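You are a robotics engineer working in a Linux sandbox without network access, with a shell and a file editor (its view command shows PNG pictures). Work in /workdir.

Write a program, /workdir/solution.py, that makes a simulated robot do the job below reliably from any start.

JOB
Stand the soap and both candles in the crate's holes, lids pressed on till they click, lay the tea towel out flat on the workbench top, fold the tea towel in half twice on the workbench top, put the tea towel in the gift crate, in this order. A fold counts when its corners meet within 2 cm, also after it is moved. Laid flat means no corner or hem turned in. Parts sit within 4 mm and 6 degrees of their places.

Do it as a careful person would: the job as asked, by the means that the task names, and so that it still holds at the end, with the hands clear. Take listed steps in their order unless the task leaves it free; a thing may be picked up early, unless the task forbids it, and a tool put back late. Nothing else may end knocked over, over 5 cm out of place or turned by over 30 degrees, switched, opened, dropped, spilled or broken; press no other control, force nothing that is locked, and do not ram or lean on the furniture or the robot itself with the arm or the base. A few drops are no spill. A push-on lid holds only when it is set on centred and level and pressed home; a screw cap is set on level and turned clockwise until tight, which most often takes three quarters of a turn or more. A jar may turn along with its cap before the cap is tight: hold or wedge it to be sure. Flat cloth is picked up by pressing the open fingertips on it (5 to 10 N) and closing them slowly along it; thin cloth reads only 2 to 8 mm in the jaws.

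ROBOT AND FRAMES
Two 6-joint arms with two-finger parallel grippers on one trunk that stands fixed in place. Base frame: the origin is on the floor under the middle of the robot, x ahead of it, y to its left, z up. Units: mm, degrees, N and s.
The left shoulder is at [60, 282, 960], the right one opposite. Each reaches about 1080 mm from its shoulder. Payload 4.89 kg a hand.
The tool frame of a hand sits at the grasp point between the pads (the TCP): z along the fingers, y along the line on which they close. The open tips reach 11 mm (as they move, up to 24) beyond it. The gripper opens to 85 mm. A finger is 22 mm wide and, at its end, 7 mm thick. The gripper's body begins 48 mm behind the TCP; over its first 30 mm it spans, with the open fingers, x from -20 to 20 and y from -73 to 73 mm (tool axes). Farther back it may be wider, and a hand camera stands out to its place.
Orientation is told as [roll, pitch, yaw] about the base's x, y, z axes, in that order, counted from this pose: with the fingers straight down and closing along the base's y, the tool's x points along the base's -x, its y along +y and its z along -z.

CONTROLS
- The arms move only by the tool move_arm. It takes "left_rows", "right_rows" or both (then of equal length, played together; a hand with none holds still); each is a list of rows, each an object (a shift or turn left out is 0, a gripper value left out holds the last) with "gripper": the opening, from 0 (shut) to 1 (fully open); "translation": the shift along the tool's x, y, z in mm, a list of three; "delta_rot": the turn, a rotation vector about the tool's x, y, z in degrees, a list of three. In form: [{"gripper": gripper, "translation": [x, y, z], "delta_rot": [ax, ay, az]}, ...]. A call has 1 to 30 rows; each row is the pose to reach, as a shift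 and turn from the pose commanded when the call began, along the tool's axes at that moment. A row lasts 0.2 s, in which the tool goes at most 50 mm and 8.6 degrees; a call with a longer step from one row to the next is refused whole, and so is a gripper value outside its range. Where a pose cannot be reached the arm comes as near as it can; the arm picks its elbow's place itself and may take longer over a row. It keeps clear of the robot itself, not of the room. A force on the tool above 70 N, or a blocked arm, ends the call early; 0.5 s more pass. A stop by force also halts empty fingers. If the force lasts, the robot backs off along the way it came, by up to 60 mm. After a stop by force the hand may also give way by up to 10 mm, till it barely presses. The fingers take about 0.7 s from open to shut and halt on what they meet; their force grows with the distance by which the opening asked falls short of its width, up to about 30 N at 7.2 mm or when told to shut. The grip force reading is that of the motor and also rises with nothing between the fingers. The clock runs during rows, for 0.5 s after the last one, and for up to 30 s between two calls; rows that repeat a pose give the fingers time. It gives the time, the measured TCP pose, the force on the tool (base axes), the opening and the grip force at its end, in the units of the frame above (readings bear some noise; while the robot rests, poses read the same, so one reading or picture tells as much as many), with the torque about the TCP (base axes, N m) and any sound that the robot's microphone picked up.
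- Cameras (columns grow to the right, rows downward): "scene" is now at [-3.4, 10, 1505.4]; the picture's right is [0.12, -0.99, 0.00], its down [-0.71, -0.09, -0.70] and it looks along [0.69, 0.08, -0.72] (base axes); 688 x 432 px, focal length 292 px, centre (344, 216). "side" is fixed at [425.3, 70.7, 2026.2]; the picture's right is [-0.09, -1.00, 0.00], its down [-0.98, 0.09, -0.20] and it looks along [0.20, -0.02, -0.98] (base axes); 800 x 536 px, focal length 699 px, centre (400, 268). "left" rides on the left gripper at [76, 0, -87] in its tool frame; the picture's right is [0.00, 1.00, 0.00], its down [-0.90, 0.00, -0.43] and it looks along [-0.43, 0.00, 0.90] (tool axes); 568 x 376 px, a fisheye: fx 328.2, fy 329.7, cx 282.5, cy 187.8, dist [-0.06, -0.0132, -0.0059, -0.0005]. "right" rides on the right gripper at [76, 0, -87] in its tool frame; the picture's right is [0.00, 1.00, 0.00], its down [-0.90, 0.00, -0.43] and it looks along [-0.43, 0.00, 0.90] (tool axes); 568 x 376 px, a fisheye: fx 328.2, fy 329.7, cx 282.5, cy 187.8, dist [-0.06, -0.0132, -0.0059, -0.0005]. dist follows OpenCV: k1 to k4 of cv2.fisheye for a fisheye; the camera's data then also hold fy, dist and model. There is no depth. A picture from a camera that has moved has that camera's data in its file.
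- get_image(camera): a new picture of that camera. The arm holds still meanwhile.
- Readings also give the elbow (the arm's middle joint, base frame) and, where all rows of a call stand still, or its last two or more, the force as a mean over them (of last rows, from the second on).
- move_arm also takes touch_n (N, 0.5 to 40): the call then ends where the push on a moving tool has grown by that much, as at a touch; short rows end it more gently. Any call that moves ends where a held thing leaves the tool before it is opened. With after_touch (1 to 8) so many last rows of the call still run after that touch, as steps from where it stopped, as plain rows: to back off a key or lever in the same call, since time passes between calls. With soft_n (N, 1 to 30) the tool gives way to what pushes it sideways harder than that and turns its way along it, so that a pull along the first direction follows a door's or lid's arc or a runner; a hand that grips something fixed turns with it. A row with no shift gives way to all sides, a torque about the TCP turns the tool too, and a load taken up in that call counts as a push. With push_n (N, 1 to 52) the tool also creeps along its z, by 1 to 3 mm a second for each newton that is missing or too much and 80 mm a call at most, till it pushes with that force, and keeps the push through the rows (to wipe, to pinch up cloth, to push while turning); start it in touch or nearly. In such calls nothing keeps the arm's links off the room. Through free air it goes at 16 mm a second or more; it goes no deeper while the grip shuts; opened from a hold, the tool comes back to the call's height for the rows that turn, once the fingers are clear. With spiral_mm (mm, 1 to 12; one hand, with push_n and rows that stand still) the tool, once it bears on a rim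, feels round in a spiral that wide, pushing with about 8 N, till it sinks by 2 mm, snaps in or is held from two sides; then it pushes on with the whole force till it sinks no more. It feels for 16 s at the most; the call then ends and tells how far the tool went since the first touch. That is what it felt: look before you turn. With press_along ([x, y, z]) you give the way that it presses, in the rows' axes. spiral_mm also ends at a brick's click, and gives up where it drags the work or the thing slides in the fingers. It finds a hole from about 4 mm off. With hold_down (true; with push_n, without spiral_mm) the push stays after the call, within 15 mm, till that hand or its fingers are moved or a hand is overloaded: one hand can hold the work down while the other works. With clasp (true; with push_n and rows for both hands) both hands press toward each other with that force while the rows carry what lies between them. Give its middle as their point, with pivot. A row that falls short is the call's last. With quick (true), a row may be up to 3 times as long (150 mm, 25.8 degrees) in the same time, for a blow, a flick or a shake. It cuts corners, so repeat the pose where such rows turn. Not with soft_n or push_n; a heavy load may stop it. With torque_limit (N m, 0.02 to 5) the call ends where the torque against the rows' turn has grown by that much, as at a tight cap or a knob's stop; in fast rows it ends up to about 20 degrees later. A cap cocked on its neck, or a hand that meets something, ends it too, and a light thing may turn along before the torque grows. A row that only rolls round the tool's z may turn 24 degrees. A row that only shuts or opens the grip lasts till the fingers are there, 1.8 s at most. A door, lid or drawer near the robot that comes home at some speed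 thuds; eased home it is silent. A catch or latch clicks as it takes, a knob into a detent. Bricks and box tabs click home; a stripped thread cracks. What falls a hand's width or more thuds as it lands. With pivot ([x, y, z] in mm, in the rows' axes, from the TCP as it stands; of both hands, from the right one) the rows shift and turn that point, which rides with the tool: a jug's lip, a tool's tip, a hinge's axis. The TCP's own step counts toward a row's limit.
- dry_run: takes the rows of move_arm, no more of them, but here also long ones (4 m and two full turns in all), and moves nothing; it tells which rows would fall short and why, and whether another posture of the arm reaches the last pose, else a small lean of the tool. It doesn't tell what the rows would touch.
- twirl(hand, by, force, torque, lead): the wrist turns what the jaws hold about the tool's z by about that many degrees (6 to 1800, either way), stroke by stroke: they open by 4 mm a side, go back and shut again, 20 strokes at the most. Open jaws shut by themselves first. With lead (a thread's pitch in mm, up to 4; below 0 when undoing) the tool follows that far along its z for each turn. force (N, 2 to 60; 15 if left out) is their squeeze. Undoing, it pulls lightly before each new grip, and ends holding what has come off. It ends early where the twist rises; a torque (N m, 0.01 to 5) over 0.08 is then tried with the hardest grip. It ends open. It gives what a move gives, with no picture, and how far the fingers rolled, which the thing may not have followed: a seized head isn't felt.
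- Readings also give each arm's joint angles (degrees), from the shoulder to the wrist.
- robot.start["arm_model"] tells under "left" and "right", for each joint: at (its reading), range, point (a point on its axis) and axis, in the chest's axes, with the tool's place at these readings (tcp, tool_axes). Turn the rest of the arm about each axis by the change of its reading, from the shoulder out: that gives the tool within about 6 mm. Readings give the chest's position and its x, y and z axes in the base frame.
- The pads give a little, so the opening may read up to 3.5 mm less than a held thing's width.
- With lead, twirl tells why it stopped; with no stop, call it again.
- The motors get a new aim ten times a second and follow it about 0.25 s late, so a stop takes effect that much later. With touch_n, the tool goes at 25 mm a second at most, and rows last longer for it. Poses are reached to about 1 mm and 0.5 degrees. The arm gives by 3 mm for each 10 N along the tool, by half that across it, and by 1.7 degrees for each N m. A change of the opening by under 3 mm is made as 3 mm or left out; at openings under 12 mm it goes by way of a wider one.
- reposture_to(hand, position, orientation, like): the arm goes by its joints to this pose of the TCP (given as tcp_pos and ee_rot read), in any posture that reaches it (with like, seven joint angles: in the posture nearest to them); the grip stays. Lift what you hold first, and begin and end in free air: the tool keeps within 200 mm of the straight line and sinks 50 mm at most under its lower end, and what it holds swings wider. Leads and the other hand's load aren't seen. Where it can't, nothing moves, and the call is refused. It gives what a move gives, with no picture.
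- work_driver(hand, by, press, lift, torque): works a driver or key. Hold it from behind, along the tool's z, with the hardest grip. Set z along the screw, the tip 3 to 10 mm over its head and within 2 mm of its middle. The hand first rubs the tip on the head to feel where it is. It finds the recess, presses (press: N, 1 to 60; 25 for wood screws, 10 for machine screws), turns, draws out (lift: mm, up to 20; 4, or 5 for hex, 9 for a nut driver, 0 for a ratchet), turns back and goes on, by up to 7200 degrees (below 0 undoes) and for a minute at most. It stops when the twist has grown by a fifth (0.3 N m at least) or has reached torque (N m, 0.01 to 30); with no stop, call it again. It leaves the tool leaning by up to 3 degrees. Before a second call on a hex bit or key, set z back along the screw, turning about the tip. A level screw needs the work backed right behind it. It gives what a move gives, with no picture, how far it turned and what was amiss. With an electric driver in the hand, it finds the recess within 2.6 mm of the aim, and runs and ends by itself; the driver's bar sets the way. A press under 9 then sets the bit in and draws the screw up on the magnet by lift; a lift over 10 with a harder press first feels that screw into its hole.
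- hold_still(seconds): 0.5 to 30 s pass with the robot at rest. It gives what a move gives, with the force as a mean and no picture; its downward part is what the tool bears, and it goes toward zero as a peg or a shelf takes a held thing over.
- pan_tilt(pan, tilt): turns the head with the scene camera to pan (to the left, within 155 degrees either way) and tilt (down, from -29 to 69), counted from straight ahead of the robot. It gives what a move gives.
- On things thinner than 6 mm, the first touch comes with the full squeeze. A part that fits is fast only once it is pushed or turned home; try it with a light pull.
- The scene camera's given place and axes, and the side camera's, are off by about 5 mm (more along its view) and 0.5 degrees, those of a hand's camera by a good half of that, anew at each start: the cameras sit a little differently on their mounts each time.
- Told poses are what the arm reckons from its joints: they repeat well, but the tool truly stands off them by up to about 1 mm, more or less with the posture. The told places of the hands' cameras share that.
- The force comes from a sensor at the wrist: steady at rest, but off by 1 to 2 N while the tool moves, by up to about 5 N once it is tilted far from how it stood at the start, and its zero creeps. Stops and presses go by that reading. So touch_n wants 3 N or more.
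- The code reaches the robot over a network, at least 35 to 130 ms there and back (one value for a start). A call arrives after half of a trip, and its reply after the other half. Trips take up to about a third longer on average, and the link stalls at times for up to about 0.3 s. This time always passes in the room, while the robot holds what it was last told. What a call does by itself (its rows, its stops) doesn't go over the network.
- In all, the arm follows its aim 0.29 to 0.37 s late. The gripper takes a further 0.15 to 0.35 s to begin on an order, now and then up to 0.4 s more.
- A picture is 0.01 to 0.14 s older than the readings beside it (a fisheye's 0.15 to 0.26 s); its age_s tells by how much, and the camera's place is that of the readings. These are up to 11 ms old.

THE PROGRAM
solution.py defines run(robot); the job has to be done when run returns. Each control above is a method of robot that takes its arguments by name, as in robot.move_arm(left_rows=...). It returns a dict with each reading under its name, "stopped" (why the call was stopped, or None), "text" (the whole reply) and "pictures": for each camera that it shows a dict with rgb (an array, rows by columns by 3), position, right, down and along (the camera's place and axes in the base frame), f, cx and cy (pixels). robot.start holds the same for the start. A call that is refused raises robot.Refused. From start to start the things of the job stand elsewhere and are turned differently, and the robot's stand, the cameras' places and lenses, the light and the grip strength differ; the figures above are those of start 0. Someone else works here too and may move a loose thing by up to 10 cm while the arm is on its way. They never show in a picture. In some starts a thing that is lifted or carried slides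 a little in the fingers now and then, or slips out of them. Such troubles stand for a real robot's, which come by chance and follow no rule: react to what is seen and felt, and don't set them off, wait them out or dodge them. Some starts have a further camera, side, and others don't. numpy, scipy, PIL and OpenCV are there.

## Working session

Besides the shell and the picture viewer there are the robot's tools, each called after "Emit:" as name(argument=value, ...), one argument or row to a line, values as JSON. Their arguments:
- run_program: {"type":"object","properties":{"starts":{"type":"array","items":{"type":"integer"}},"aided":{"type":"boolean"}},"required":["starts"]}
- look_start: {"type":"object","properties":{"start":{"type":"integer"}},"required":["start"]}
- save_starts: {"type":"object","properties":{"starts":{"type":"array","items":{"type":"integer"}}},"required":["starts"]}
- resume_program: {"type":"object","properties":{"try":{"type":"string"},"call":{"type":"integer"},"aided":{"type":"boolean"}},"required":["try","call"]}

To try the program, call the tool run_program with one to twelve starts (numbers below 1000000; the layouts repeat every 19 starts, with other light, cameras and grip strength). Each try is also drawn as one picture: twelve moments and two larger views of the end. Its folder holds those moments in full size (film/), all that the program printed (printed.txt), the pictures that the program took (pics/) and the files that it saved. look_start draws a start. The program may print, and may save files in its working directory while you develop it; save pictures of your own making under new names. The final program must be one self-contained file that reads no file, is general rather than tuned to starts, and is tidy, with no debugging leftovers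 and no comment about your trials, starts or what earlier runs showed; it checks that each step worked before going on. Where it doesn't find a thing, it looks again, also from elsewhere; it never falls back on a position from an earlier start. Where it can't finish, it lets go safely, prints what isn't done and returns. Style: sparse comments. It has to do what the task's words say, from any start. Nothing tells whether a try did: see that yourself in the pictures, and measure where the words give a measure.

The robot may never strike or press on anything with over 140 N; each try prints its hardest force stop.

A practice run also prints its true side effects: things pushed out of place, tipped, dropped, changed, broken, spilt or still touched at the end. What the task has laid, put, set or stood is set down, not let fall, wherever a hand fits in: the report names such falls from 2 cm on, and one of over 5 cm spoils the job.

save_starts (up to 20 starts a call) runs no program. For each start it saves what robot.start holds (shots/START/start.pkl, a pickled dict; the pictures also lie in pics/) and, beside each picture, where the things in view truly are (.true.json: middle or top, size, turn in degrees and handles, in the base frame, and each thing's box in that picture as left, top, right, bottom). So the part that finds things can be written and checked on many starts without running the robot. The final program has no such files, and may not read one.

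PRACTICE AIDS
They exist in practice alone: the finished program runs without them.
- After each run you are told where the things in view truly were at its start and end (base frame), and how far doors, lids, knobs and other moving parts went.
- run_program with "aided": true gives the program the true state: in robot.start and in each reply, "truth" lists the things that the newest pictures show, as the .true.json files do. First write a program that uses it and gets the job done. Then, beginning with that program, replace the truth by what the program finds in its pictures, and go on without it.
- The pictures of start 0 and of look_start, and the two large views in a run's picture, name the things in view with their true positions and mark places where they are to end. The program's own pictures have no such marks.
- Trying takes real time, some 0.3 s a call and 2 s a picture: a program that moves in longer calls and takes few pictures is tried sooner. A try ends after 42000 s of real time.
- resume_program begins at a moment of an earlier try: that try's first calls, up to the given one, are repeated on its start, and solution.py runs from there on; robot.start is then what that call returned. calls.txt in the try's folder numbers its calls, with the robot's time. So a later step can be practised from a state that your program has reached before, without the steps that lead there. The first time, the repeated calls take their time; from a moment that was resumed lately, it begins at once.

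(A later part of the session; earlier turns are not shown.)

```bash
cd /workdir; cat src/g_towel.py
```

```text
# ---------------------------------------------------------------- handling the towel

class ClothHands:
    """Pinches up the towel, carries it and sets it down."""

    def __init__(self, arms, packer):
        self.arms, self.packer, self.bench = arms, packer, arms.bench
        self.held = {}

    def left_end(self):
        return min(self.packer.crate.rim()[0][:, 1].min(), self.bench.right + 700)

    def cloth_in(self, shot):
        if shot is None:
            return None
        rim = self.packer.crate.box((0, 0), (160, 160), 0).rim(40)[0]
        shot.hide([at(xy, z) for xy in rim for z in (BENCH_TOP, Crate.RIM + 5)])
        for part in self.packer.packed():
            shot.hide(part.hull())
        cloth = Cloth(shot, self.bench)
        return cloth if cloth.found else None

    def see(self, hand, xy, away, yaw=0.0, spread=45):
        return self.cloth_in(self.arms.look(hand, at(xy, self.bench.top), away, yaw, spread, gap=0.0))

    def survey(self, *views):
        """Looks over the free part of the bench, and from other places if the towel is not seen."""
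        front, right = self.bench.front, self.bench.right
        for hand, x, y, away in (*views, ("right", 176, self.left_end() - right - 290, 560), ("right", 176, 220, 480),
                                 ("left", 176, 480, 520)):
            self.packer.park(OTHER[hand])
            cloth = self.see(hand, (front + x, right + y), away, spread=15)
            if cloth:
                TW(self.arms, "survey", hand)
                return cloth
        raise Trouble("the towel was not found")

    def check_holds(self):
        if any(self.arms.gap(hand) < 1.0 for hand in self.held):
            raise Trouble("the towel slipped out")

    def stroke(self, hands, gap, force, still=(0.0, 0.0)):
        """Presses the fingertips on the cloth and slowly brings them to an opening; the finger toward still stays put."""
        arms = self.arms
        for _ in range(6):
            arms.call("move_arm", **{hand + "_rows": [{}] * 5 for hand in hands}, push_n=force)
            n = 2 + int(max(abs(gap - arms.gap(hand)) for hand in hands) / 7)
            rows = [{hand: (arms.pos(hand) + at(still, 0) * share * (arms.gap(hand) - gap) / 2, arms.rot(hand),
                            gap + (1 - share) * (arms.gap(hand) - gap)) for hand in hands}
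                    for share in [*np.linspace(0, 1, n)[1:], 1, 1]]
            if not arms.play(rows, push_n=force):
                return
            LOG("cut", [arms.gap(hand) for hand in hands], arms.state["stopped"][:60])
        raise Trouble("the fingers did not get along the towel")

    def pinch_pose(self, hand, corner, widest):
        """The most upright pose that pinches a corner with both fingertips on the bench, its opening and its turn."""
        options, pinches = [], corner.pinches()
        for k, (xy, way, width) in enumerate(pinches):
            askew = range(-widest, widest + 1, 15) if k == len(pinches) - 1 else (0,)
            for turn, flip, pitch in itertools.product(askew, (0, 180), (0, 10, -10, 20, -20, 30, -30, 40, -40)):
                r = tool(bearing(way) + turn + flip, pitch)
                options.append((50 * k + abs(turn) + 0.2 * flip + 0.7 * abs(pitch),
                                tips_on(at(xy, self.bench.top + 3), r, width), r, width, turn + flip))
        costs, p, r, widths, turns = map(np.array, zip(*sorted(options, key=lambda option: option[0])))
        room = np.minimum(*(self.arms.room(hand, p + lift * UP, r, self.arms.pose(OTHER[hand])) for lift in (-6, 60)))
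        for k in np.flatnonzero(room > 12)[:6]:
            if self.arms.route({hand: (p[k] + 60 * UP, r[k])}) is not None:
                return p[k], r[k], widths[k], turns[k]
        return None

    def look_closer(self, hand, corner):
        """The corner as the hand sees it from right above; the same one, if that is no news."""
        cloth = self.cloth_in(self.arms.shot(hand))
        if cloth is None:
            return corner
        seen = cloth.corner_near(corner.tip, 25)
        LOG("take", hand, corner.tip - [self.bench.front, self.bench.right], corner.true, seen.true, seen.tip - corner.tip)
        if dist(seen.tip, corner.tip) > 30:
            raise Trouble("the towel is not where it was")
        if not seen.true or seen.inward @ corner.inward < 0.5:
            return corner
        return corner if corner.true and dist(seen.tip, corner.tip) < 3 and seen.edge @ corner.edge > 0.98 else seen

    def take(self, hand, corner, widest=45):
        """Pinches up a corner; tells whether there is room for that."""
        arms = self.arms
        for attempt in range(4):
            pose = self.pinch_pose(hand, corner, widest)
            if pose is None:
                LOG("no pose", corner.tip - [self.bench.front, self.bench.right], corner.inward)
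                return False
            p, r, width, turn = pose
            arms.travel({hand: (p + 60 * UP, r, width)}, settle=3)
            aimed, corner = corner, self.look_closer(hand, corner)
            if corner is not aimed and attempt < 2:
                continue
            arms.move({hand: (p + 6 * UP, r)}, step=15)
            self.stroke([hand], 0.0, 7 + attempt)
            LOG("pinched", hand, width, turn, round(angle_between(r, stood_up(r))), arms.gap(hand))
            if arms.gap(hand) >= 1.0:
                self.held[hand] = turn
                return True
            arms.rise(hand, 50)
        raise Trouble("the towel could not be pinched")

    def touch_poses(self, strokes):
        """For each hand the most upright turn in which its shut fingers can wipe from one point to another."""
        options = sorted((abs(pitch) + abs(roll) + 0.05 * abs(yaw), yaw, pitch, roll) for yaw in range(-90, 91, 30)
                         for pitch in (0, 10, 20, 30) for roll in (0, -15, 15, -30, 30))
        r = np.array([tool(0, pitch, roll) @ turned(UP, -yaw) for _, yaw, pitch, roll in options])
        for inward in (0, 30, 60):
            paths = {hand: np.array([[tips_on(at(xy - [0, SIDE[hand] * inward], self.bench.top + z), each, 0.0) for each in r]
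                                     for xy, z in ((start, 50), (start, 0), (end, 0), (end, 50))])
                     for hand, (start, end) in strokes.items()}
            fitting = {hand: np.flatnonzero(np.min([self.arms.room(hand, p, r) for p in path], axis=0) > 10)[:25]
                       for hand, path in paths.items()}
            for picks in sorted(itertools.product(*fitting.values()), key=sum):
                steps = [{hand: (paths[hand][i, k], r[k], 0.0) for hand, k in zip(strokes, picks)} for i in range(4)]
                if min(map(self.arms.clearance, steps)) > 10:
                    return steps
        raise Trouble("there is no room to smooth the towel")

    def wipe(self, strokes, force=5.0):
        """Sets the fingertips on the cloth and draws it along."""
        arms = self.arms
        above, start, end, _ = self.touch_poses(strokes)
        arms.travel(above, settle=2)
        arms.move({hand: (p + 5 * UP, r) for hand, (p, r, _) in start.items()}, step=15)
        arms.fingers({hand: [0.0] * 5 for hand in strokes}, push_n=force)
        rows = arms.plan([{hand: (arms.pos(hand) + end[hand][0] - start[hand][0], arms.rot(hand)) for hand in strokes}], 6)
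        arms.play(rows + rows[-1:] * 2, push_n=force)
        LOG("wiped", [(arms.pos(h) - end[h][0]).round(1).tolist() for h in strokes], [arms.force(h).round().tolist() for h in strokes])
        arms.move({hand: (arms.pos(hand) + 45 * UP, arms.rot(hand)) for hand in strokes}, step=15)

    def grip(self, hand):
        return self.arms.pos(hand) + GRIP * self.arms.rot(hand)[:, 2]

    def holding(self, hand, point, inward, dip):
        """The pose that has the pinch at a point, with the held corner's cloth leading inward and dipping."""
        r = turned(at(normal(heading(inward)), 0), dip) @ tool(inward + self.held[hand])
        return np.asarray(point, float) - GRIP * r[:, 2], r

    def carry(self, waypoints, step=25.0, free_end=True, settle=0):
        arms = self.arms
        rows = arms.bend(arms.plan(waypoints, step, 7.0), free_end)
        if rows is None:
            raise Trouble("there is no room to carry the towel")
        rows = arms.plan(rows, 1.5 * step, 8.0)
        stopped = arms.play(rows + rows[-1:] * settle)
        if stopped:
            raise Trouble(stopped)
        self.check_holds()

    def both(self, x, y, height, span):
        """Both pinches in a line, with its middle at y."""
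        return {hand: self.holding(hand, [x, y + SIDE[hand] * span / 2, self.bench.top + height], -SIDE[hand] * 90, 10)
                for hand in HANDS}

    def shake(self, times):
        poses = {hand: self.arms.pose(hand) for hand in self.held}
        rows = [{hand: (p + lift * UP, r) for hand, (p, r) in poses.items()} for lift in [40, -40] * times + [0] * 5]
        if self.arms.is_clear(rows, 8.0):
            self.arms.play(rows, quick=True)
        self.check_holds()

    def put_down(self, *hands):
        """Lowers what the hands hold onto the bench, well away from its front edge, and lets go."""
        arms, bench = self.arms, self.bench
        for hand in hands:
            if arms.gap(hand) < 1.0 and hand in self.held:
                self.let_go(hand)
        hands = [hand for hand in hands if hand in self.held]
        if not hands:
            return
        grips = {hand: self.grip(hand) for hand in hands}
        if max(grip[2] for grip in grips.values()) > bench.top + 30:
            spots = {hand: [np.clip(grip[0], bench.front + 220, bench.front + 290),
                            np.clip(grip[1], bench.right + 100, self.left_end() - 50)] for hand, grip in grips.items()}
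            for high in (True, False):
                with contextlib.suppress(Trouble):
                    self.carry([{hand: (at(spots[hand], z) - GRIP * r[:, 2], r) for hand in hands
                                 for z, r in [(grips[hand][2], arms.rot(hand)) if high else
                                              (bench.top + 20, stood_up(arms.rot(hand)))]}])
        self.let_go(*hands)

    def let_go(self, *hands):
        self.arms.fingers({hand: [15.0, 30.0, 45.0, 45.0] for hand in hands})
        for hand in hands:
            self.held.pop(hand, None)
            self.arms.rise(hand, 80, 20)


class Spreader(ClothHands):
    """Lays the towel out flat, to the right of the crate."""

    afresh = again = 0

    def take_any(self, cloth, attempt):
        """Gets the right hand on a true corner, or else on some end; draws the heap out if it lies too near the side."""
        corners = sorted((c for c in cloth.corners if c.true), key=lambda c: c.tip[0])
        if attempt % 3 < 2 and corners and self.take("right", corners[attempt % 3 % len(corners)], 90):
            return True
        rim = cloth.outline[cloth.real][::30]
        spots = [cloth.rim_at(tip) for tip in rim[np.argsort(-rim @ heading(90 + 25 * (attempt % 3)))][:8]]
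        if cloth.middle[1] > self.bench.right + 200:
            return any(self.take("right", spot, 90) for spot in spots)
        for hand, spot in ((hand, spot) for hand in ("right", "left") for spot in spots):
            self.packer.park(OTHER[hand])
            if self.take(hand, spot, 90):
                r = self.arms.rot(hand)
                self.carry([{hand: (at(xy, self.bench.top + z) - GRIP * r[:, 2], r)} for xy, z in (
                    (self.grip(hand), 25), ([self.bench.front + 220, self.bench.right + 430], 25))], 20)
                self.let_go(hand)
                break
        return False

    def hang(self):
        """Hangs the towel from the right hand; gives how far it hangs down."""
        arms, bench = self.arms, self.bench
        arms.rise("right", 50, 20)
        top = np.array([bench.front + 175, bench.right + 330, bench.top + 570])
        half = at((self.grip("right") + top) / 2, bench.top + 240)
        self.carry([{"right": self.holding("right", point, 90, 40)} for point in (half, top)], 30)
        self.shake(3)
        for yaw, pitch in ((-88, 52), (-80, 52), (-88, 40), (-75, 40)):
            r = tool(yaw, pitch)
            p = at(top[:2] - 370 * heading(yaw), bench.top + 270) - r @ CAMERA_AT
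            if arms.clearance({"left": (p, r)}) > 15 and arms.route({"left": (p, r)}) is not None:
                arms.travel({"left": (p, r, FULL_GAP)}, settle=4)
                end = hanging_end(arms.shot("left"), bench, top)
                TW(arms, "hang")
                LOG("end", None if end is None else end - [bench.front, bench.right, bench.top])
                self.packer.park("left")
                self.check_holds()
                if end is not None:
                    return top[2] - end[2]
        return TOWEL_LONG

    def trail(self, length):
        """Drags the hanging towel's lowest corner over the bench, so that it comes to lie open."""
        bench = self.bench
        x, y = bench.front + 175, self.left_end() - 80
        self.carry([{"right": self.holding("right", [x, y, bench.top + length + 40], 90, 40)}], 20, settle=5)
        self.carry([{"right": self.holding("right", [x, to, bench.top + length - down], 90, 40)}
                    for to, down in ((y - 60, 20), (y - 150, 80), (y - 260, 110), (bench.right + 140, 115))], 22)
        TW(self.arms, "trail")
        return np.array([x, bench.right + 330])

    def take_diagonal(self):
        """From any hold of the right hand to a hand on each of two opposite corners."""
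        for _ in range(3):
            length = self.hang()
            end = self.trail(length)
            hand = "left" if length > 455 else "right"
            if hand == "right":
                self.put_down("right")
            cloth = self.see(hand, end, 360)
            if cloth is None or not self.take(hand, cloth.end_toward(heading(90), 150), 60):
                raise Trouble("the towel's end was not found")
            if hand == "left":
                return
        raise Trouble("no corner of the towel was caught")

    def stretch(self):
        """Lifts both held corners and draws them apart till the cloth stays taut; gives the span."""
        arms, bench = self.arms, self.bench
        span = np.clip(dist(*map(self.grip, HANDS)), 370, 410) - 20
        for hand in HANDS:
            if arms.pos(hand)[2] < bench.top + 60:
                arms.rise(hand, 40, 20)
        self.carry([self.both(bench.front + 170, bench.right + 200 + span / 2, 350, span)], settle=2)
        way, last = unit(self.grip("left") - self.grip("right")), 0.0
        for _ in range(4):
            p, r = arms.pose("left")
            taut = arms.move({"left": (p + (585 - dist(*map(self.grip, HANDS))) * way, r)}, step=4, touch_n=5)
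            span = dist(*map(self.grip, HANDS))
            LOG("span", span, bool(taut), [arms.force(hand).round().tolist() for hand in HANDS], [arms.gap(h) for h in HANDS])
            if not taut:
                raise Trouble("the towel slipped out")
            arms.move({"left": (arms.pos("left") - 16 * way, r)})
            self.shake(2)
            if span < last + 8 or span > 520:
                break
            last = span
        return span

    def change_corner(self, span):
        """Lays the doubled towel down, and moves one hand on to the corner of its upper half."""
        front, y = self.bench.front, self.left_end() - 29 - max(span, 480) / 2
        self.carry([self.both(front + x, y + aside, height, span - 18)
                    for x, aside, height in ((50, 60, 320), (60, 40, 240), (160, 0, 150), (300, 0, 60))], 22, settle=2)
        cloth = self.cloth_in(self.arms.shot("scene"))
        TW(self.arms, "laid")
        if cloth is None or not cloth.real.any():
            raise Trouble("the towel's corners were not seen")
        tips = cloth.tips(y)
        hand = cloth.upper_tip(tips)
        self.put_down(hand)
        cloth = self.see(hand, tips[hand] + [20, 0], 330)
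        LOG("apex", hand, tips[hand] - [front, y])
        if cloth is None or not self.take(hand, cloth.corner_near(cloth.tips(y)[hand], 50)):
            raise Trouble("the towel's corner was not found")

    @staticmethod
    def long_edges(cloth):
        """The right and left corners of long edges that lie open across the bench, the front one first."""
        true = sorted((c for c in cloth.corners if c.true), key=lambda c: c.tip[1])
        return sorted(((a, b) for a, b in itertools.combinations(true, 2) if 370 < dist(a.tip, b.tip) < TOWEL_LONG + 12
                       and min(a.edge @ unit(b.tip - a.tip), b.edge @ unit(a.tip - b.tip), a.hem @ b.hem,
                               unit(b.tip - a.tip)[1]) > 0.7), key=lambda pair: pair[0].tip[0])

    def take_long_edge(self, right, left):
        if max(right.tip[0], left.tip[0]) > self.bench.front + 290:
            spots = {hand: c.tip + 35 * c.edge + 100 * c.hem for hand, c in zip(HANDS, (left, right))}
            self.wipe({hand: (xy, xy - [75, 0]) for hand, xy in spots.items()})
            right, left = [(right, left), *self.long_edges(self.survey())][-1]
        if not (self.take("right", right, 15) and self.take("left", left, 15)):
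            raise Trouble("there is no room to take the towel")

    def lay(self, span):
        """Draws the hanging towel toward the robot and down; if it lies open, lets its held edge hang over the front."""
        arms, front, y = self.arms, self.bench.front, self.left_end() - 300
        self.carry([self.both(front + 340, y, 325, span - 10)], 15, settle=5)
        TW(arms, "before")
        self.carry([self.both(front + x, y, height, span - 8) for x, height in ((295, 280), (190, 165), (80, 50))], 20, settle=2)
        cloth = self.cloth_in(arms.shot("scene"))
        due = cloth and cloth.mask[cloth.seen & (abs(cloth.view.x - front - 215) < 55) & (abs(cloth.view.y - y) < span / 2 - 30)]
        TW(arms, "midlay")
        LOG("open", cloth and (len(due), round(float(due.mean()), 2)))
        if cloth is None or len(due) < 8000 or due.mean() < 0.9:
            return False
        self.carry([self.both(front + x, y, height, span - 8) for x, height in ((20, 22), (-14, 10), (-36, 4))], 18, settle=2)
        arms.fingers({hand: [15.0, 30.0, 45.0, 45.0, 45.0] for hand in HANDS})
        self.held.clear()
        self.carry([{hand: (arms.pos(hand) + [-20, 0, 70], arms.rot(hand)) for hand in HANDS}], 20)
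        return True

    def open_out(self):
        """From a hold of both hands, corner by corner till the towel can be laid open."""
        for last in (False, False, True):
            span = self.stretch()
            if 340 < span < 490 and self.lay(span):
                return
            if last or span < 340:
                raise Trouble("the hands are not on a long edge")
            self.change_corner(span)

    def draw_back(self, cloth):
        """Draws the open towel by its back corners till all of it lies on the bench."""
        strokes = {}
        for hand in HANDS:
            end = cloth.end_toward(heading(45 * SIDE[hand]))
            half = cloth.outline[SIDE[hand] * (cloth.outline[:, 1] - cloth.middle[1]) > 100]
            start = end.tip + 32 * end.inward
            strokes[hand] = start, start + [self.bench.front + 342 - half[:, 0].max(initial=end.tip[0]), 4 * SIDE[hand]]
        LOG("draw back", *[np.array(s) - [self.bench.front, self.bench.right] for s in strokes.values()])
        self.wipe(strokes)

    def overhangs(self, cloth):
        """Whether the towel lies open with its front edge over that of the bench."""
        at_front = cloth.outline[cloth.outline[:, 0] < self.bench.front + 9]
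        return len(at_front) > 30 and np.ptp(cloth.outline[:, 1]) > 340 and cloth.outline[:, 0].max() < self.bench.front + 350

    def spread(self):
        """Works on the towel till it is seen to lie flat; gives its frame."""
        for _ in range(12):
            cloth = self.survey()
            try:
                for _ in range(3):
                    if self.overhangs(cloth):
                        self.draw_back(cloth)
                        cloth = self.survey()
                frame = Frame(cloth)
                if frame.shows(0):
                    return frame
                edges = self.long_edges(cloth) if cloth.area > 0.6 * TOWEL_LONG * TOWEL_SHORT else []
                if edges and self.again < 3:
                    self.again += 1
                    self.take_long_edge(*edges[(self.again - 1) % len(edges)])
                else:
                    self.afresh, self.again = self.afresh + 1, 0
                    if not self.take_any(cloth, self.afresh - 1):
                        continue
                    self.take_diagonal()
                self.open_out()
            except Trouble:
                TW(self.arms, "trouble")
                self.put_down(*self.held)
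        raise Trouble("the towel could not be laid flat")
```

```bash
cd /workdir; cat src/a_geom.py src/b_motion.py
```

```text
import contextlib
import copy
import dataclasses
import itertools
import math

import cv2
import numpy as np
from scipy import ndimage, optimize
from scipy.spatial.transform import Rotation

HANDS = ("left", "right")
SIDE = {"left": 1.0, "right": -1.0}
OTHER = {"left": "right", "right": "left"}
UP = np.array([0.0, 0.0, 1.0])
FINGERS_DOWN = np.diag([-1.0, 1.0, -1.0])
FULL_GAP = 85.0
GRIP = 20.0
BENCH_TOP = 740.0
CAMERA_AT = np.array([76.0, 0.0, -87.0])
CAMERA_AXIS = np.array([-0.4307, 0.0, 0.9025])


class Trouble(Exception):
    """A step did not work."""


def unit(v):
    v = np.asarray(v, float)
    return v / max(np.linalg.norm(v), 1e-9)


def dist(a, b):
    return float(np.linalg.norm(np.asarray(a, float) - np.asarray(b, float)))


def heading(deg):
    return np.array([math.cos(math.radians(deg)), math.sin(math.radians(deg))])


def bearing(v):
    return math.degrees(math.atan2(v[1], v[0]))


def wrap(deg, period=360.0):
    return (deg + period / 2) % period - period / 2


def normal(v):
    return np.array([-v[1], v[0]])


def at(xy, z):
    return np.array([xy[0], xy[1], z], float)


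def turned(axis, deg):
    return Rotation.from_rotvec(unit(axis) * math.radians(deg)).as_matrix()


def tool(yaw=0.0, pitch=0.0, roll=0.0):
    """Fingers down; pitch swings them toward heading(yaw), roll to the left of it."""
    return Rotation.from_euler("ZYX", [yaw, -pitch, roll], degrees=True).as_matrix() @ FINGERS_DOWN


def stood_up(r):
    """The nearest turn of the hand with the fingers straight down."""
    axis = np.cross(r[:, 2], -UP)
    return turned(axis, math.degrees(math.atan2(np.linalg.norm(axis), -r[2, 2]))) @ r


def angle_between(r0, r1):
    return math.degrees(math.acos(np.clip((np.trace(r0.T @ r1) - 1) / 2, -1, 1)))


def tip_reach(gap):
    """How far the fingertips stand beyond the TCP at an opening."""
    return 24.0 - 57.0 * (1 - math.sqrt(1 - (max(gap / 2 - 5.5, 0) / 57.0) ** 2))


def tips_on(point, r, gap):
    """The TCP at which the lowest edge of the fingertips lies on a point."""
    return np.asarray(point, float) - tip_reach(gap) * r[:, 2] + 11 * r[:, 0] * np.clip(r[2, 0] / 0.15, -1, 1)


# ---------------------------------------------------------------- arms

def arm_posture(hand, p, r):
    """For one or many poses: spheres that cover the arm, elbow up; the wrist's roll; whether it gets there."""
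    s = SIDE[hand]
    x, y, z = np.moveaxis(r, -1, 0)
    wrist = p - 242.0 * z
    base = np.array([60.0, 420.0 * s, 960.0]) + 0 * wrist
    d = wrist - base
    rho = np.hypot(d[..., :1], d[..., 1:2])
    phi = np.arctan2(d[..., 1:2], d[..., :1]) + s * np.arcsin(134.5 / np.maximum(rho, 135))
    ahead = np.concatenate([np.cos(phi), np.sin(phi), 0 * phi], -1)
    out = s * np.cross(UP, ahead)
    link = s * np.cross(z, out)
    size = np.linalg.norm(link, axis=-1, keepdims=True)
    link = link / np.maximum(size, 1e-6)
    knuckle = wrist - 100.0 * link
    run, rise = ((knuckle - base) * ahead).sum(-1, keepdims=True), (knuckle - base)[..., 2:]
    c = (run ** 2 + rise ** 2 - 425.0 ** 2 - 392.2 ** 2) / (2 * 425.0 * 392.2)
    lift = np.arctan2(rise, run) + np.arctan2(392.2 * np.sqrt(np.maximum(1 - c ** 2, 0)), 425.0 + 392.2 * c)
    elbow = base + 425.0 * (np.cos(lift) * ahead + np.sin(lift) * UP)
    spin = np.degrees(np.arctan2((np.cross(x, link) * z).sum(-1), -(link * x).sum(-1)))
    links = [(base - 138 * out, elbow - 138 * out, 62, 9), (elbow - 158 * out, elbow - 7 * out, 65, 4),
             (elbow - 7 * out, knuckle + 127 * out, 45, 14), (knuckle + 148 * out, knuckle, 53, 6),
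             (knuckle - 15 * link, wrist, 48, 5), (wrist - 15 * z, p - 130 * z, 46, 5),
             (p - 92 * z - 40 * y, p - 92 * z + 40 * y, 32, 5), (p - 62 * z - 52 * y, p - 62 * z + 52 * y, 21, 8),
             (p - 108 * z + 40 * x, p - 100 * z + 84 * x, 25, 4)]
    centres = np.concatenate([np.linspace(a, b, n, axis=-2) for a, b, _, n in links], -2)
    radii = np.concatenate([np.full(n, float(radius)) for _, _, radius, n in links])
    reached = ((rho > 170) & (size > 0.25) & (c > -0.9) & (c < 0.95))[..., 0] & (abs(spin) < 168)
    return centres, radii, spin, reached


def apart(centres, radii, others):
    """Least distance between two arms, from the middle of the forearms on."""
    centres, radii, others = centres[..., 19:, :], radii[19:], others[19:]
    squares = ((centres ** 2).sum(-1)[..., None] + (others ** 2).sum(-1) - 2 * centres @ others.T).clip(0)
    return (np.sqrt(squares) - radii[:, None] - radii).min((-1, -2)) - 15


class Bench:
    """The workbench and the furniture around it, as boxes along the base's axes."""

    DEPTH, WIDTH = 459.0, 1180.0

    def __init__(self, front, right, top):
        self.front, self.right, self.top = front, right, top
        self.back, self.left = front + self.DEPTH, right + self.WIDTH
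        self.ledge = front + 368
        f, r, l, z = front, right, self.left, top
        self.boxes = np.array([
            [f - 8, r - 10, z - 40, f + 600, l + 10, z],
            [f - 54, r - 900, 0, f + 600, r - 25, 2200],
            [f - 85, r - 900, 0, f, r - 150, 2200],
            [f - 50, l + 12, 0, f + 600, l + 130, 2400],
            [f + 368, r + 125, z, f + 600, l - 125, z + 115],
            [f + 390, r, z, f + 600, l, z + 230],
            [f + 420, r, z, f + 600, l, 2400],
            [f + 288, r + 80, z + 505, f + 600, l - 80, z + 900]])
        self.loose = []

    def gap(self, centres, radii):
        squares = np.inf
        for box in self.boxes:
            outside = np.maximum(np.maximum(box[:3] - centres, centres - box[3:]), 0)
            squares = np.minimum(squares, np.einsum("...i,...i", outside, outside))
        gaps = np.sqrt(squares)
        low = centres[..., 2] < self.top + 180
        for solid in self.loose if low.any() else ():
            gaps[low] = np.minimum(gaps[low], solid.gap(centres[low]))
        return (gaps - radii).min(-1)


class Arms:
    """Moves the hands to poses in the base frame and keeps the arms off the furniture."""

    def __init__(self, robot):
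        self.robot = robot
        self.state = robot.start
        self.bench = None
        self.mounts = {}
        self.clicks = 0

    def call(self, name, **arguments):
        try:
            self.state = getattr(self.robot, name)(**arguments)
        except self.robot.Refused as refusal:
            raise Trouble(f"{name} was refused: {refusal}") from refusal
        self.clicks += any(sound in str(self.state.get("heard")) for sound in ("snap", "click"))
        return self.state

    def pos(self, hand):
        return np.array(self.state[hand + "_tcp_pos"], float)

    def rot(self, hand):
        return Rotation.from_euler("xyz", self.state[hand + "_ee_rot"], degrees=True).as_matrix() @ FINGERS_DOWN

    def pose(self, hand):
        return self.pos(hand), self.rot(hand)

    def gap(self, hand):
        return float(self.state[hand + "_finger_gap"])

    def force(self, hand):
        return np.array(self.state[hand + "_wrist_force"], float)

    def room(self, hand, p, r, other=None):
        """For one or many poses: the arm's distance from the furniture, and from the other arm at its pose."""
        centres, radii, _, reached = arm_posture(hand, p, r)
        least = self.bench.gap(centres, radii)
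        if other is not None:
            least = np.minimum(least, apart(centres, radii, arm_posture(OTHER[hand], *other[:2])[0]))
        return np.where(reached, least, -1000.0)

    def clearance(self, poses):
        return min(float(self.room(hand, np.asarray(p, float), r, poses.get(OTHER[hand], self.pose(OTHER[hand]))))
                   for hand, (p, r, *_) in poses.items())

    def plan(self, waypoints, step=45.0, swing=8.0, start=None):
        """Rows of poses through waypoints, each a dict of hand: (position, rotation[, gap])."""
        hands = {hand for w in waypoints for hand in w}
        now = {hand: (start[hand][:2] if start and hand in start else self.pose(hand)) for hand in hands}
        rows = []
        for w in waypoints:
            legs = {}
            for hand in hands:
                p0, r0 = now[hand]
                p1, r1, *gap = w.get(hand, now[hand])
                legs[hand] = (p0, np.asarray(p1, float), r0, *self.swing_and_spin(hand, p0, r0, p1, r1), gap)
                now[hand] = (np.asarray(p1, float), r1)
            n = max(max(dist(p0, p1) / step, math.hypot(np.linalg.norm(lean), spin) / swing)
                    for p0, p1, _, lean, spin, _ in legs.values())
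            n = max(1, math.ceil(n))
            for f in np.arange(1, n + 1) / n:
                rows.append({hand: (p0 + f * (p1 - p0),
                                    Rotation.from_rotvec(f * lean, degrees=True).as_matrix() @ r0
                                    @ turned(UP, f * spin), *gap)
                             for hand, (p0, p1, r0, lean, spin, gap) in legs.items()})
        return rows

    @staticmethod
    def swing_and_spin(hand, p0, r0, p1, r1):
        """Splits a turn into a lean of the fingers and a roll that stays in the wrist's range."""
        axis = np.cross(r0[:, 2], r1[:, 2])
        lean = unit(axis) * math.degrees(math.atan2(np.linalg.norm(axis), r0[:, 2] @ r1[:, 2]))
        rest = (Rotation.from_rotvec(lean, degrees=True).as_matrix() @ r0).T @ r1
        spin = math.degrees(math.atan2(rest[1, 0], rest[0, 0]))
        needed = arm_posture(hand, np.asarray(p1, float), r1)[2] - arm_posture(hand, p0, r0)[2]
        return lean, spin + 360 * round((needed - spin) / 360)

    def bend(self, rows, free_end=False):
        """Leans and turns the hands about their fingertips, as little as keeps the arms clear; None if nothing does."""
        start = {hand: self.pose(hand) for hand in rows[0]}
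        rows = [dict(row) for row in (start, *rows) for _ in range(2)]
        for hand in sorted(start, reverse=True):
            others = [self.pose(OTHER[hand]) if len(start) == 1 else row["right"] if hand == "left" else None
                      for row in rows]
            least = min(11.0, self.clearance({hand: start[hand]}) - 1)
            if not free_end:
                least = min(least, max(self.room(hand, *rows[-1][hand][:2], others[-1]) - 1, 0.0))
            for beam in (100, 900):
                path = self.lean_along(hand, [row[hand] for row in rows], others, least, beam, free_end)
                if path:
                    break
            else:
                return None
            for row, pose in zip(rows, path):
                row[hand] = (*pose, *row[hand][2:])
        return [row for last, row in zip([start, *rows], rows)
                if any(dist(last[hand][0], row[hand][0]) + angle_between(last[hand][1], row[hand][1]) > 0.1
                       for hand in row)] or rows[-1:]

    def lean_along(self, hand, poses, others, least, beam, free_end):
        """The cheapest walk over a lattice of leans and turns, a step at the most from pose to pose."""
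        shape, spacing = (15, 15, 7), np.array([8.0, 8.0, 15.0])
        cells = np.indices(shape).reshape(3, -1).T - np.array(shape) // 2
        turns = (Rotation.from_rotvec(cells * spacing * [1, 1, 0], degrees=True)
                 * Rotation.from_rotvec(cells * spacing * [0, 0, 1], degrees=True)).as_matrix()
        effort = np.linalg.norm(cells * spacing, axis=1)
        change = 14.0 * abs(np.indices((3, 3, 3)) - 1).sum(0)

        def leaned(pose, k):
            r = turns[k] @ pose[1]
            return pose[0] + GRIP * (pose[1][:, 2] - r[..., 2]), r

        totals = [np.where(effort == 0, 0.0, 1e9)]
        for pose, other in zip(poses, others):
            cost = effort + ndimage.grey_erosion(totals[-1].reshape(shape), structure=-change, mode="nearest").ravel()
            tried = np.argsort(cost)[:min(beam, (cost < 1e9).sum())]
            room = self.room(hand, *leaned(pose, tried), other)
            if not (room >= least).any():
                return None
            totals.append(np.full(len(cells), 1e9))
            totals[-1][tried] = np.where(room >= least, cost[tried] + 3 * (25 - room.clip(0, 25)), 1e9)
        k = np.argmin(totals[-1] if free_end else effort)
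        if totals[-1][k] >= 1e9:
            return None
        path = []
        for pose, total in zip(poses[::-1], totals[-2::-1]):
            path.append(leaned(pose, k))
            steps = abs(cells - cells[k])
            k = np.argmin(np.where(steps.max(1) <= 1, total + 14.0 * steps.sum(1), np.inf))
        return path[::-1]

    def play(self, rows, **options):
        """Plays rows of poses; returns why they were stopped, if they were."""
        for first in range(0, len(rows), 30):
            arguments = {}
            for hand in rows[0]:
                p0, r0 = self.pose(hand)
                arguments[hand + "_rows"] = []
                for row in rows[first:first + 30]:
                    p, r, *gap = row[hand]
                    entry = {"translation": (r0.T @ (p - p0)).tolist(),
                             "delta_rot": Rotation.from_matrix(r0.T @ r).as_rotvec(degrees=True).tolist()}
                    if gap:
                        entry["gripper"] = min(1.0, gap[0] / FULL_GAP)
                    arguments[hand + "_rows"].append(entry)
            stopped = self.call("move_arm", **arguments, **options)["stopped"]
            if stopped:
                return stopped
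            last = rows[first:first + 30][-1]
            if "push_n" not in options and any(dist(self.pos(hand), pose[0]) > 15 for hand, pose in last.items()):
                LOG("SHORT", [(self.pos(hand) - pose[0]).round().tolist() for hand, pose in last.items()], self.state["text"][-300:].replace("\n", " "))
                return "the arm fell short"
        return None

    def is_clear(self, rows, margin):
        ends = [self.clearance(poses) for poses in ({hand: self.pose(hand) for hand in rows[0]}, rows[-1])]
        least = min(margin, ends[0] - 1, max(ends[1] - 1, 0.0))
        return all(self.clearance(row) >= least for row in rows)

    def move(self, *waypoints, step=45.0, swing=8.0, settle=0, **options):
        rows = self.plan(waypoints, step, swing)
        if not self.is_clear(rows, 2.0):
            raise Trouble("the way is not clear")
        return self.play(rows + rows[-1:] * settle, **options)

    def route(self, goal, step=45.0):
        """Rows through free air to the poses, if need be by way of the open space over the bench's front."""
        bench = self.bench
        detours = [[]]
        for back, height, upright in ((130, 200, False), (130, 260, True), (20, 300, True), (-90, 330, True)):
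            legs = []
            for poses in ({hand: self.pose(hand) for hand in goal}, goal):
                legs.append({hand: ([min(p[0], bench.front + back), max(p[1], bench.right + 130) if upright else p[1],
                                     max(p[2], bench.top + height)], stood_up(r) if upright else r)
                             for hand, (p, r, *_) in poses.items()})
            detours += [legs[:1], legs[1:], legs]
        for margin in (16.0, 9.0):
            for detour in detours:
                rows = self.plan([*detour, goal], step)
                if self.is_clear(rows, margin):
                    return rows
        for detour in detours[0], detours[3]:
            rows = self.bend(self.plan([*detour, goal], step)) if self.clearance(goal) > 0 else None
            if rows is not None:
                return self.plan(rows, step)
        return None

    def travel(self, goal, step=45.0, settle=0):
        rows = self.route(goal, step)
        if rows is None:
            raise Trouble("no clear way was found")
        stopped = self.play(rows + rows[-1:] * settle)
        if stopped:
            raise Trouble(stopped)

    def lower(self, hand, by, touch, step=4.0, **options):
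        """Straight down, till the hand meets something; tells whether it did."""
        p, r = self.pose(hand)
        return self.play(self.plan([{hand: (p - by * UP, r)}], step), touch_n=touch, **options) is not None

    def press(self, hand, force, rows=6, **options):
        self.call("move_arm", **{hand + "_rows": [{}] * rows}, push_n=force,
                  press_along=(self.rot(hand).T @ -UP).tolist(), **options)

    def rise(self, hand, by, step=30.0):
        """Up, and toward the robot where the ledge is in the way."""
        p, r = self.pose(hand)
        for back in (0.0, 0.3, 0.7):
            rows = self.plan([{hand: (p + [-back * by, 0, by], r)}], step)
            if self.is_clear(rows, 2.0) and self.clearance(rows[-1]) > 0:
                return self.play(rows)
        return self.play(self.plan([{hand: (p - by * r[:, 2], r)}], step))

    def fingers(self, gaps, **options):
        """Plays finger openings, a list for each hand, with the hands where they are."""
        return self.call("move_arm", **{hand + "_rows": [{"gripper": min(1.0, float(g) / FULL_GAP)} for g in gs]
                                        for hand, gs in gaps.items()}, **options)["stopped"]

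    def shot(self, camera):
        data = self.robot.get_image(camera=camera)["pictures"][camera]
        return Shot(data, {hand: self.pose(hand) for hand in HANDS}, {hand: self.gap(hand) for hand in HANDS},
                    camera if camera in HANDS else None, self.mounts.get(camera))

    def look(self, hand, target, away, yaw=0.0, spread=45, gap=FULL_GAP):
        """A picture of a point from that far away, from as straight above it as the room allows."""
        sight = turned([0, 1, 0], 13 if gap < 40 else 0) @ CAMERA_AXIS
        turns = [(tool(yaw + dy, pitch, roll), abs(dy)) for dy in range(-spread, spread + 1, 15)
                 for pitch in (-22, -11, -2, 8, 18, 28) for roll in (0, -12, 12, -24, 24, -36, 36)]
        turns.sort(key=lambda turn: math.degrees(math.acos(-(turn[0] @ sight)[2])) + 0.3 * turn[1])
        for r, _ in turns:
            p = np.asarray(target, float) - r @ (CAMERA_AT + away * sight)
            if self.clearance({hand: (p, r)}) > 16 and self.route({hand: (p, r)}) is not None:
                self.travel({hand: (p, r, gap)}, settle=3 if abs(gap - self.gap(hand)) < 5 else 5)
                return self.shot(hand)
        return None
```

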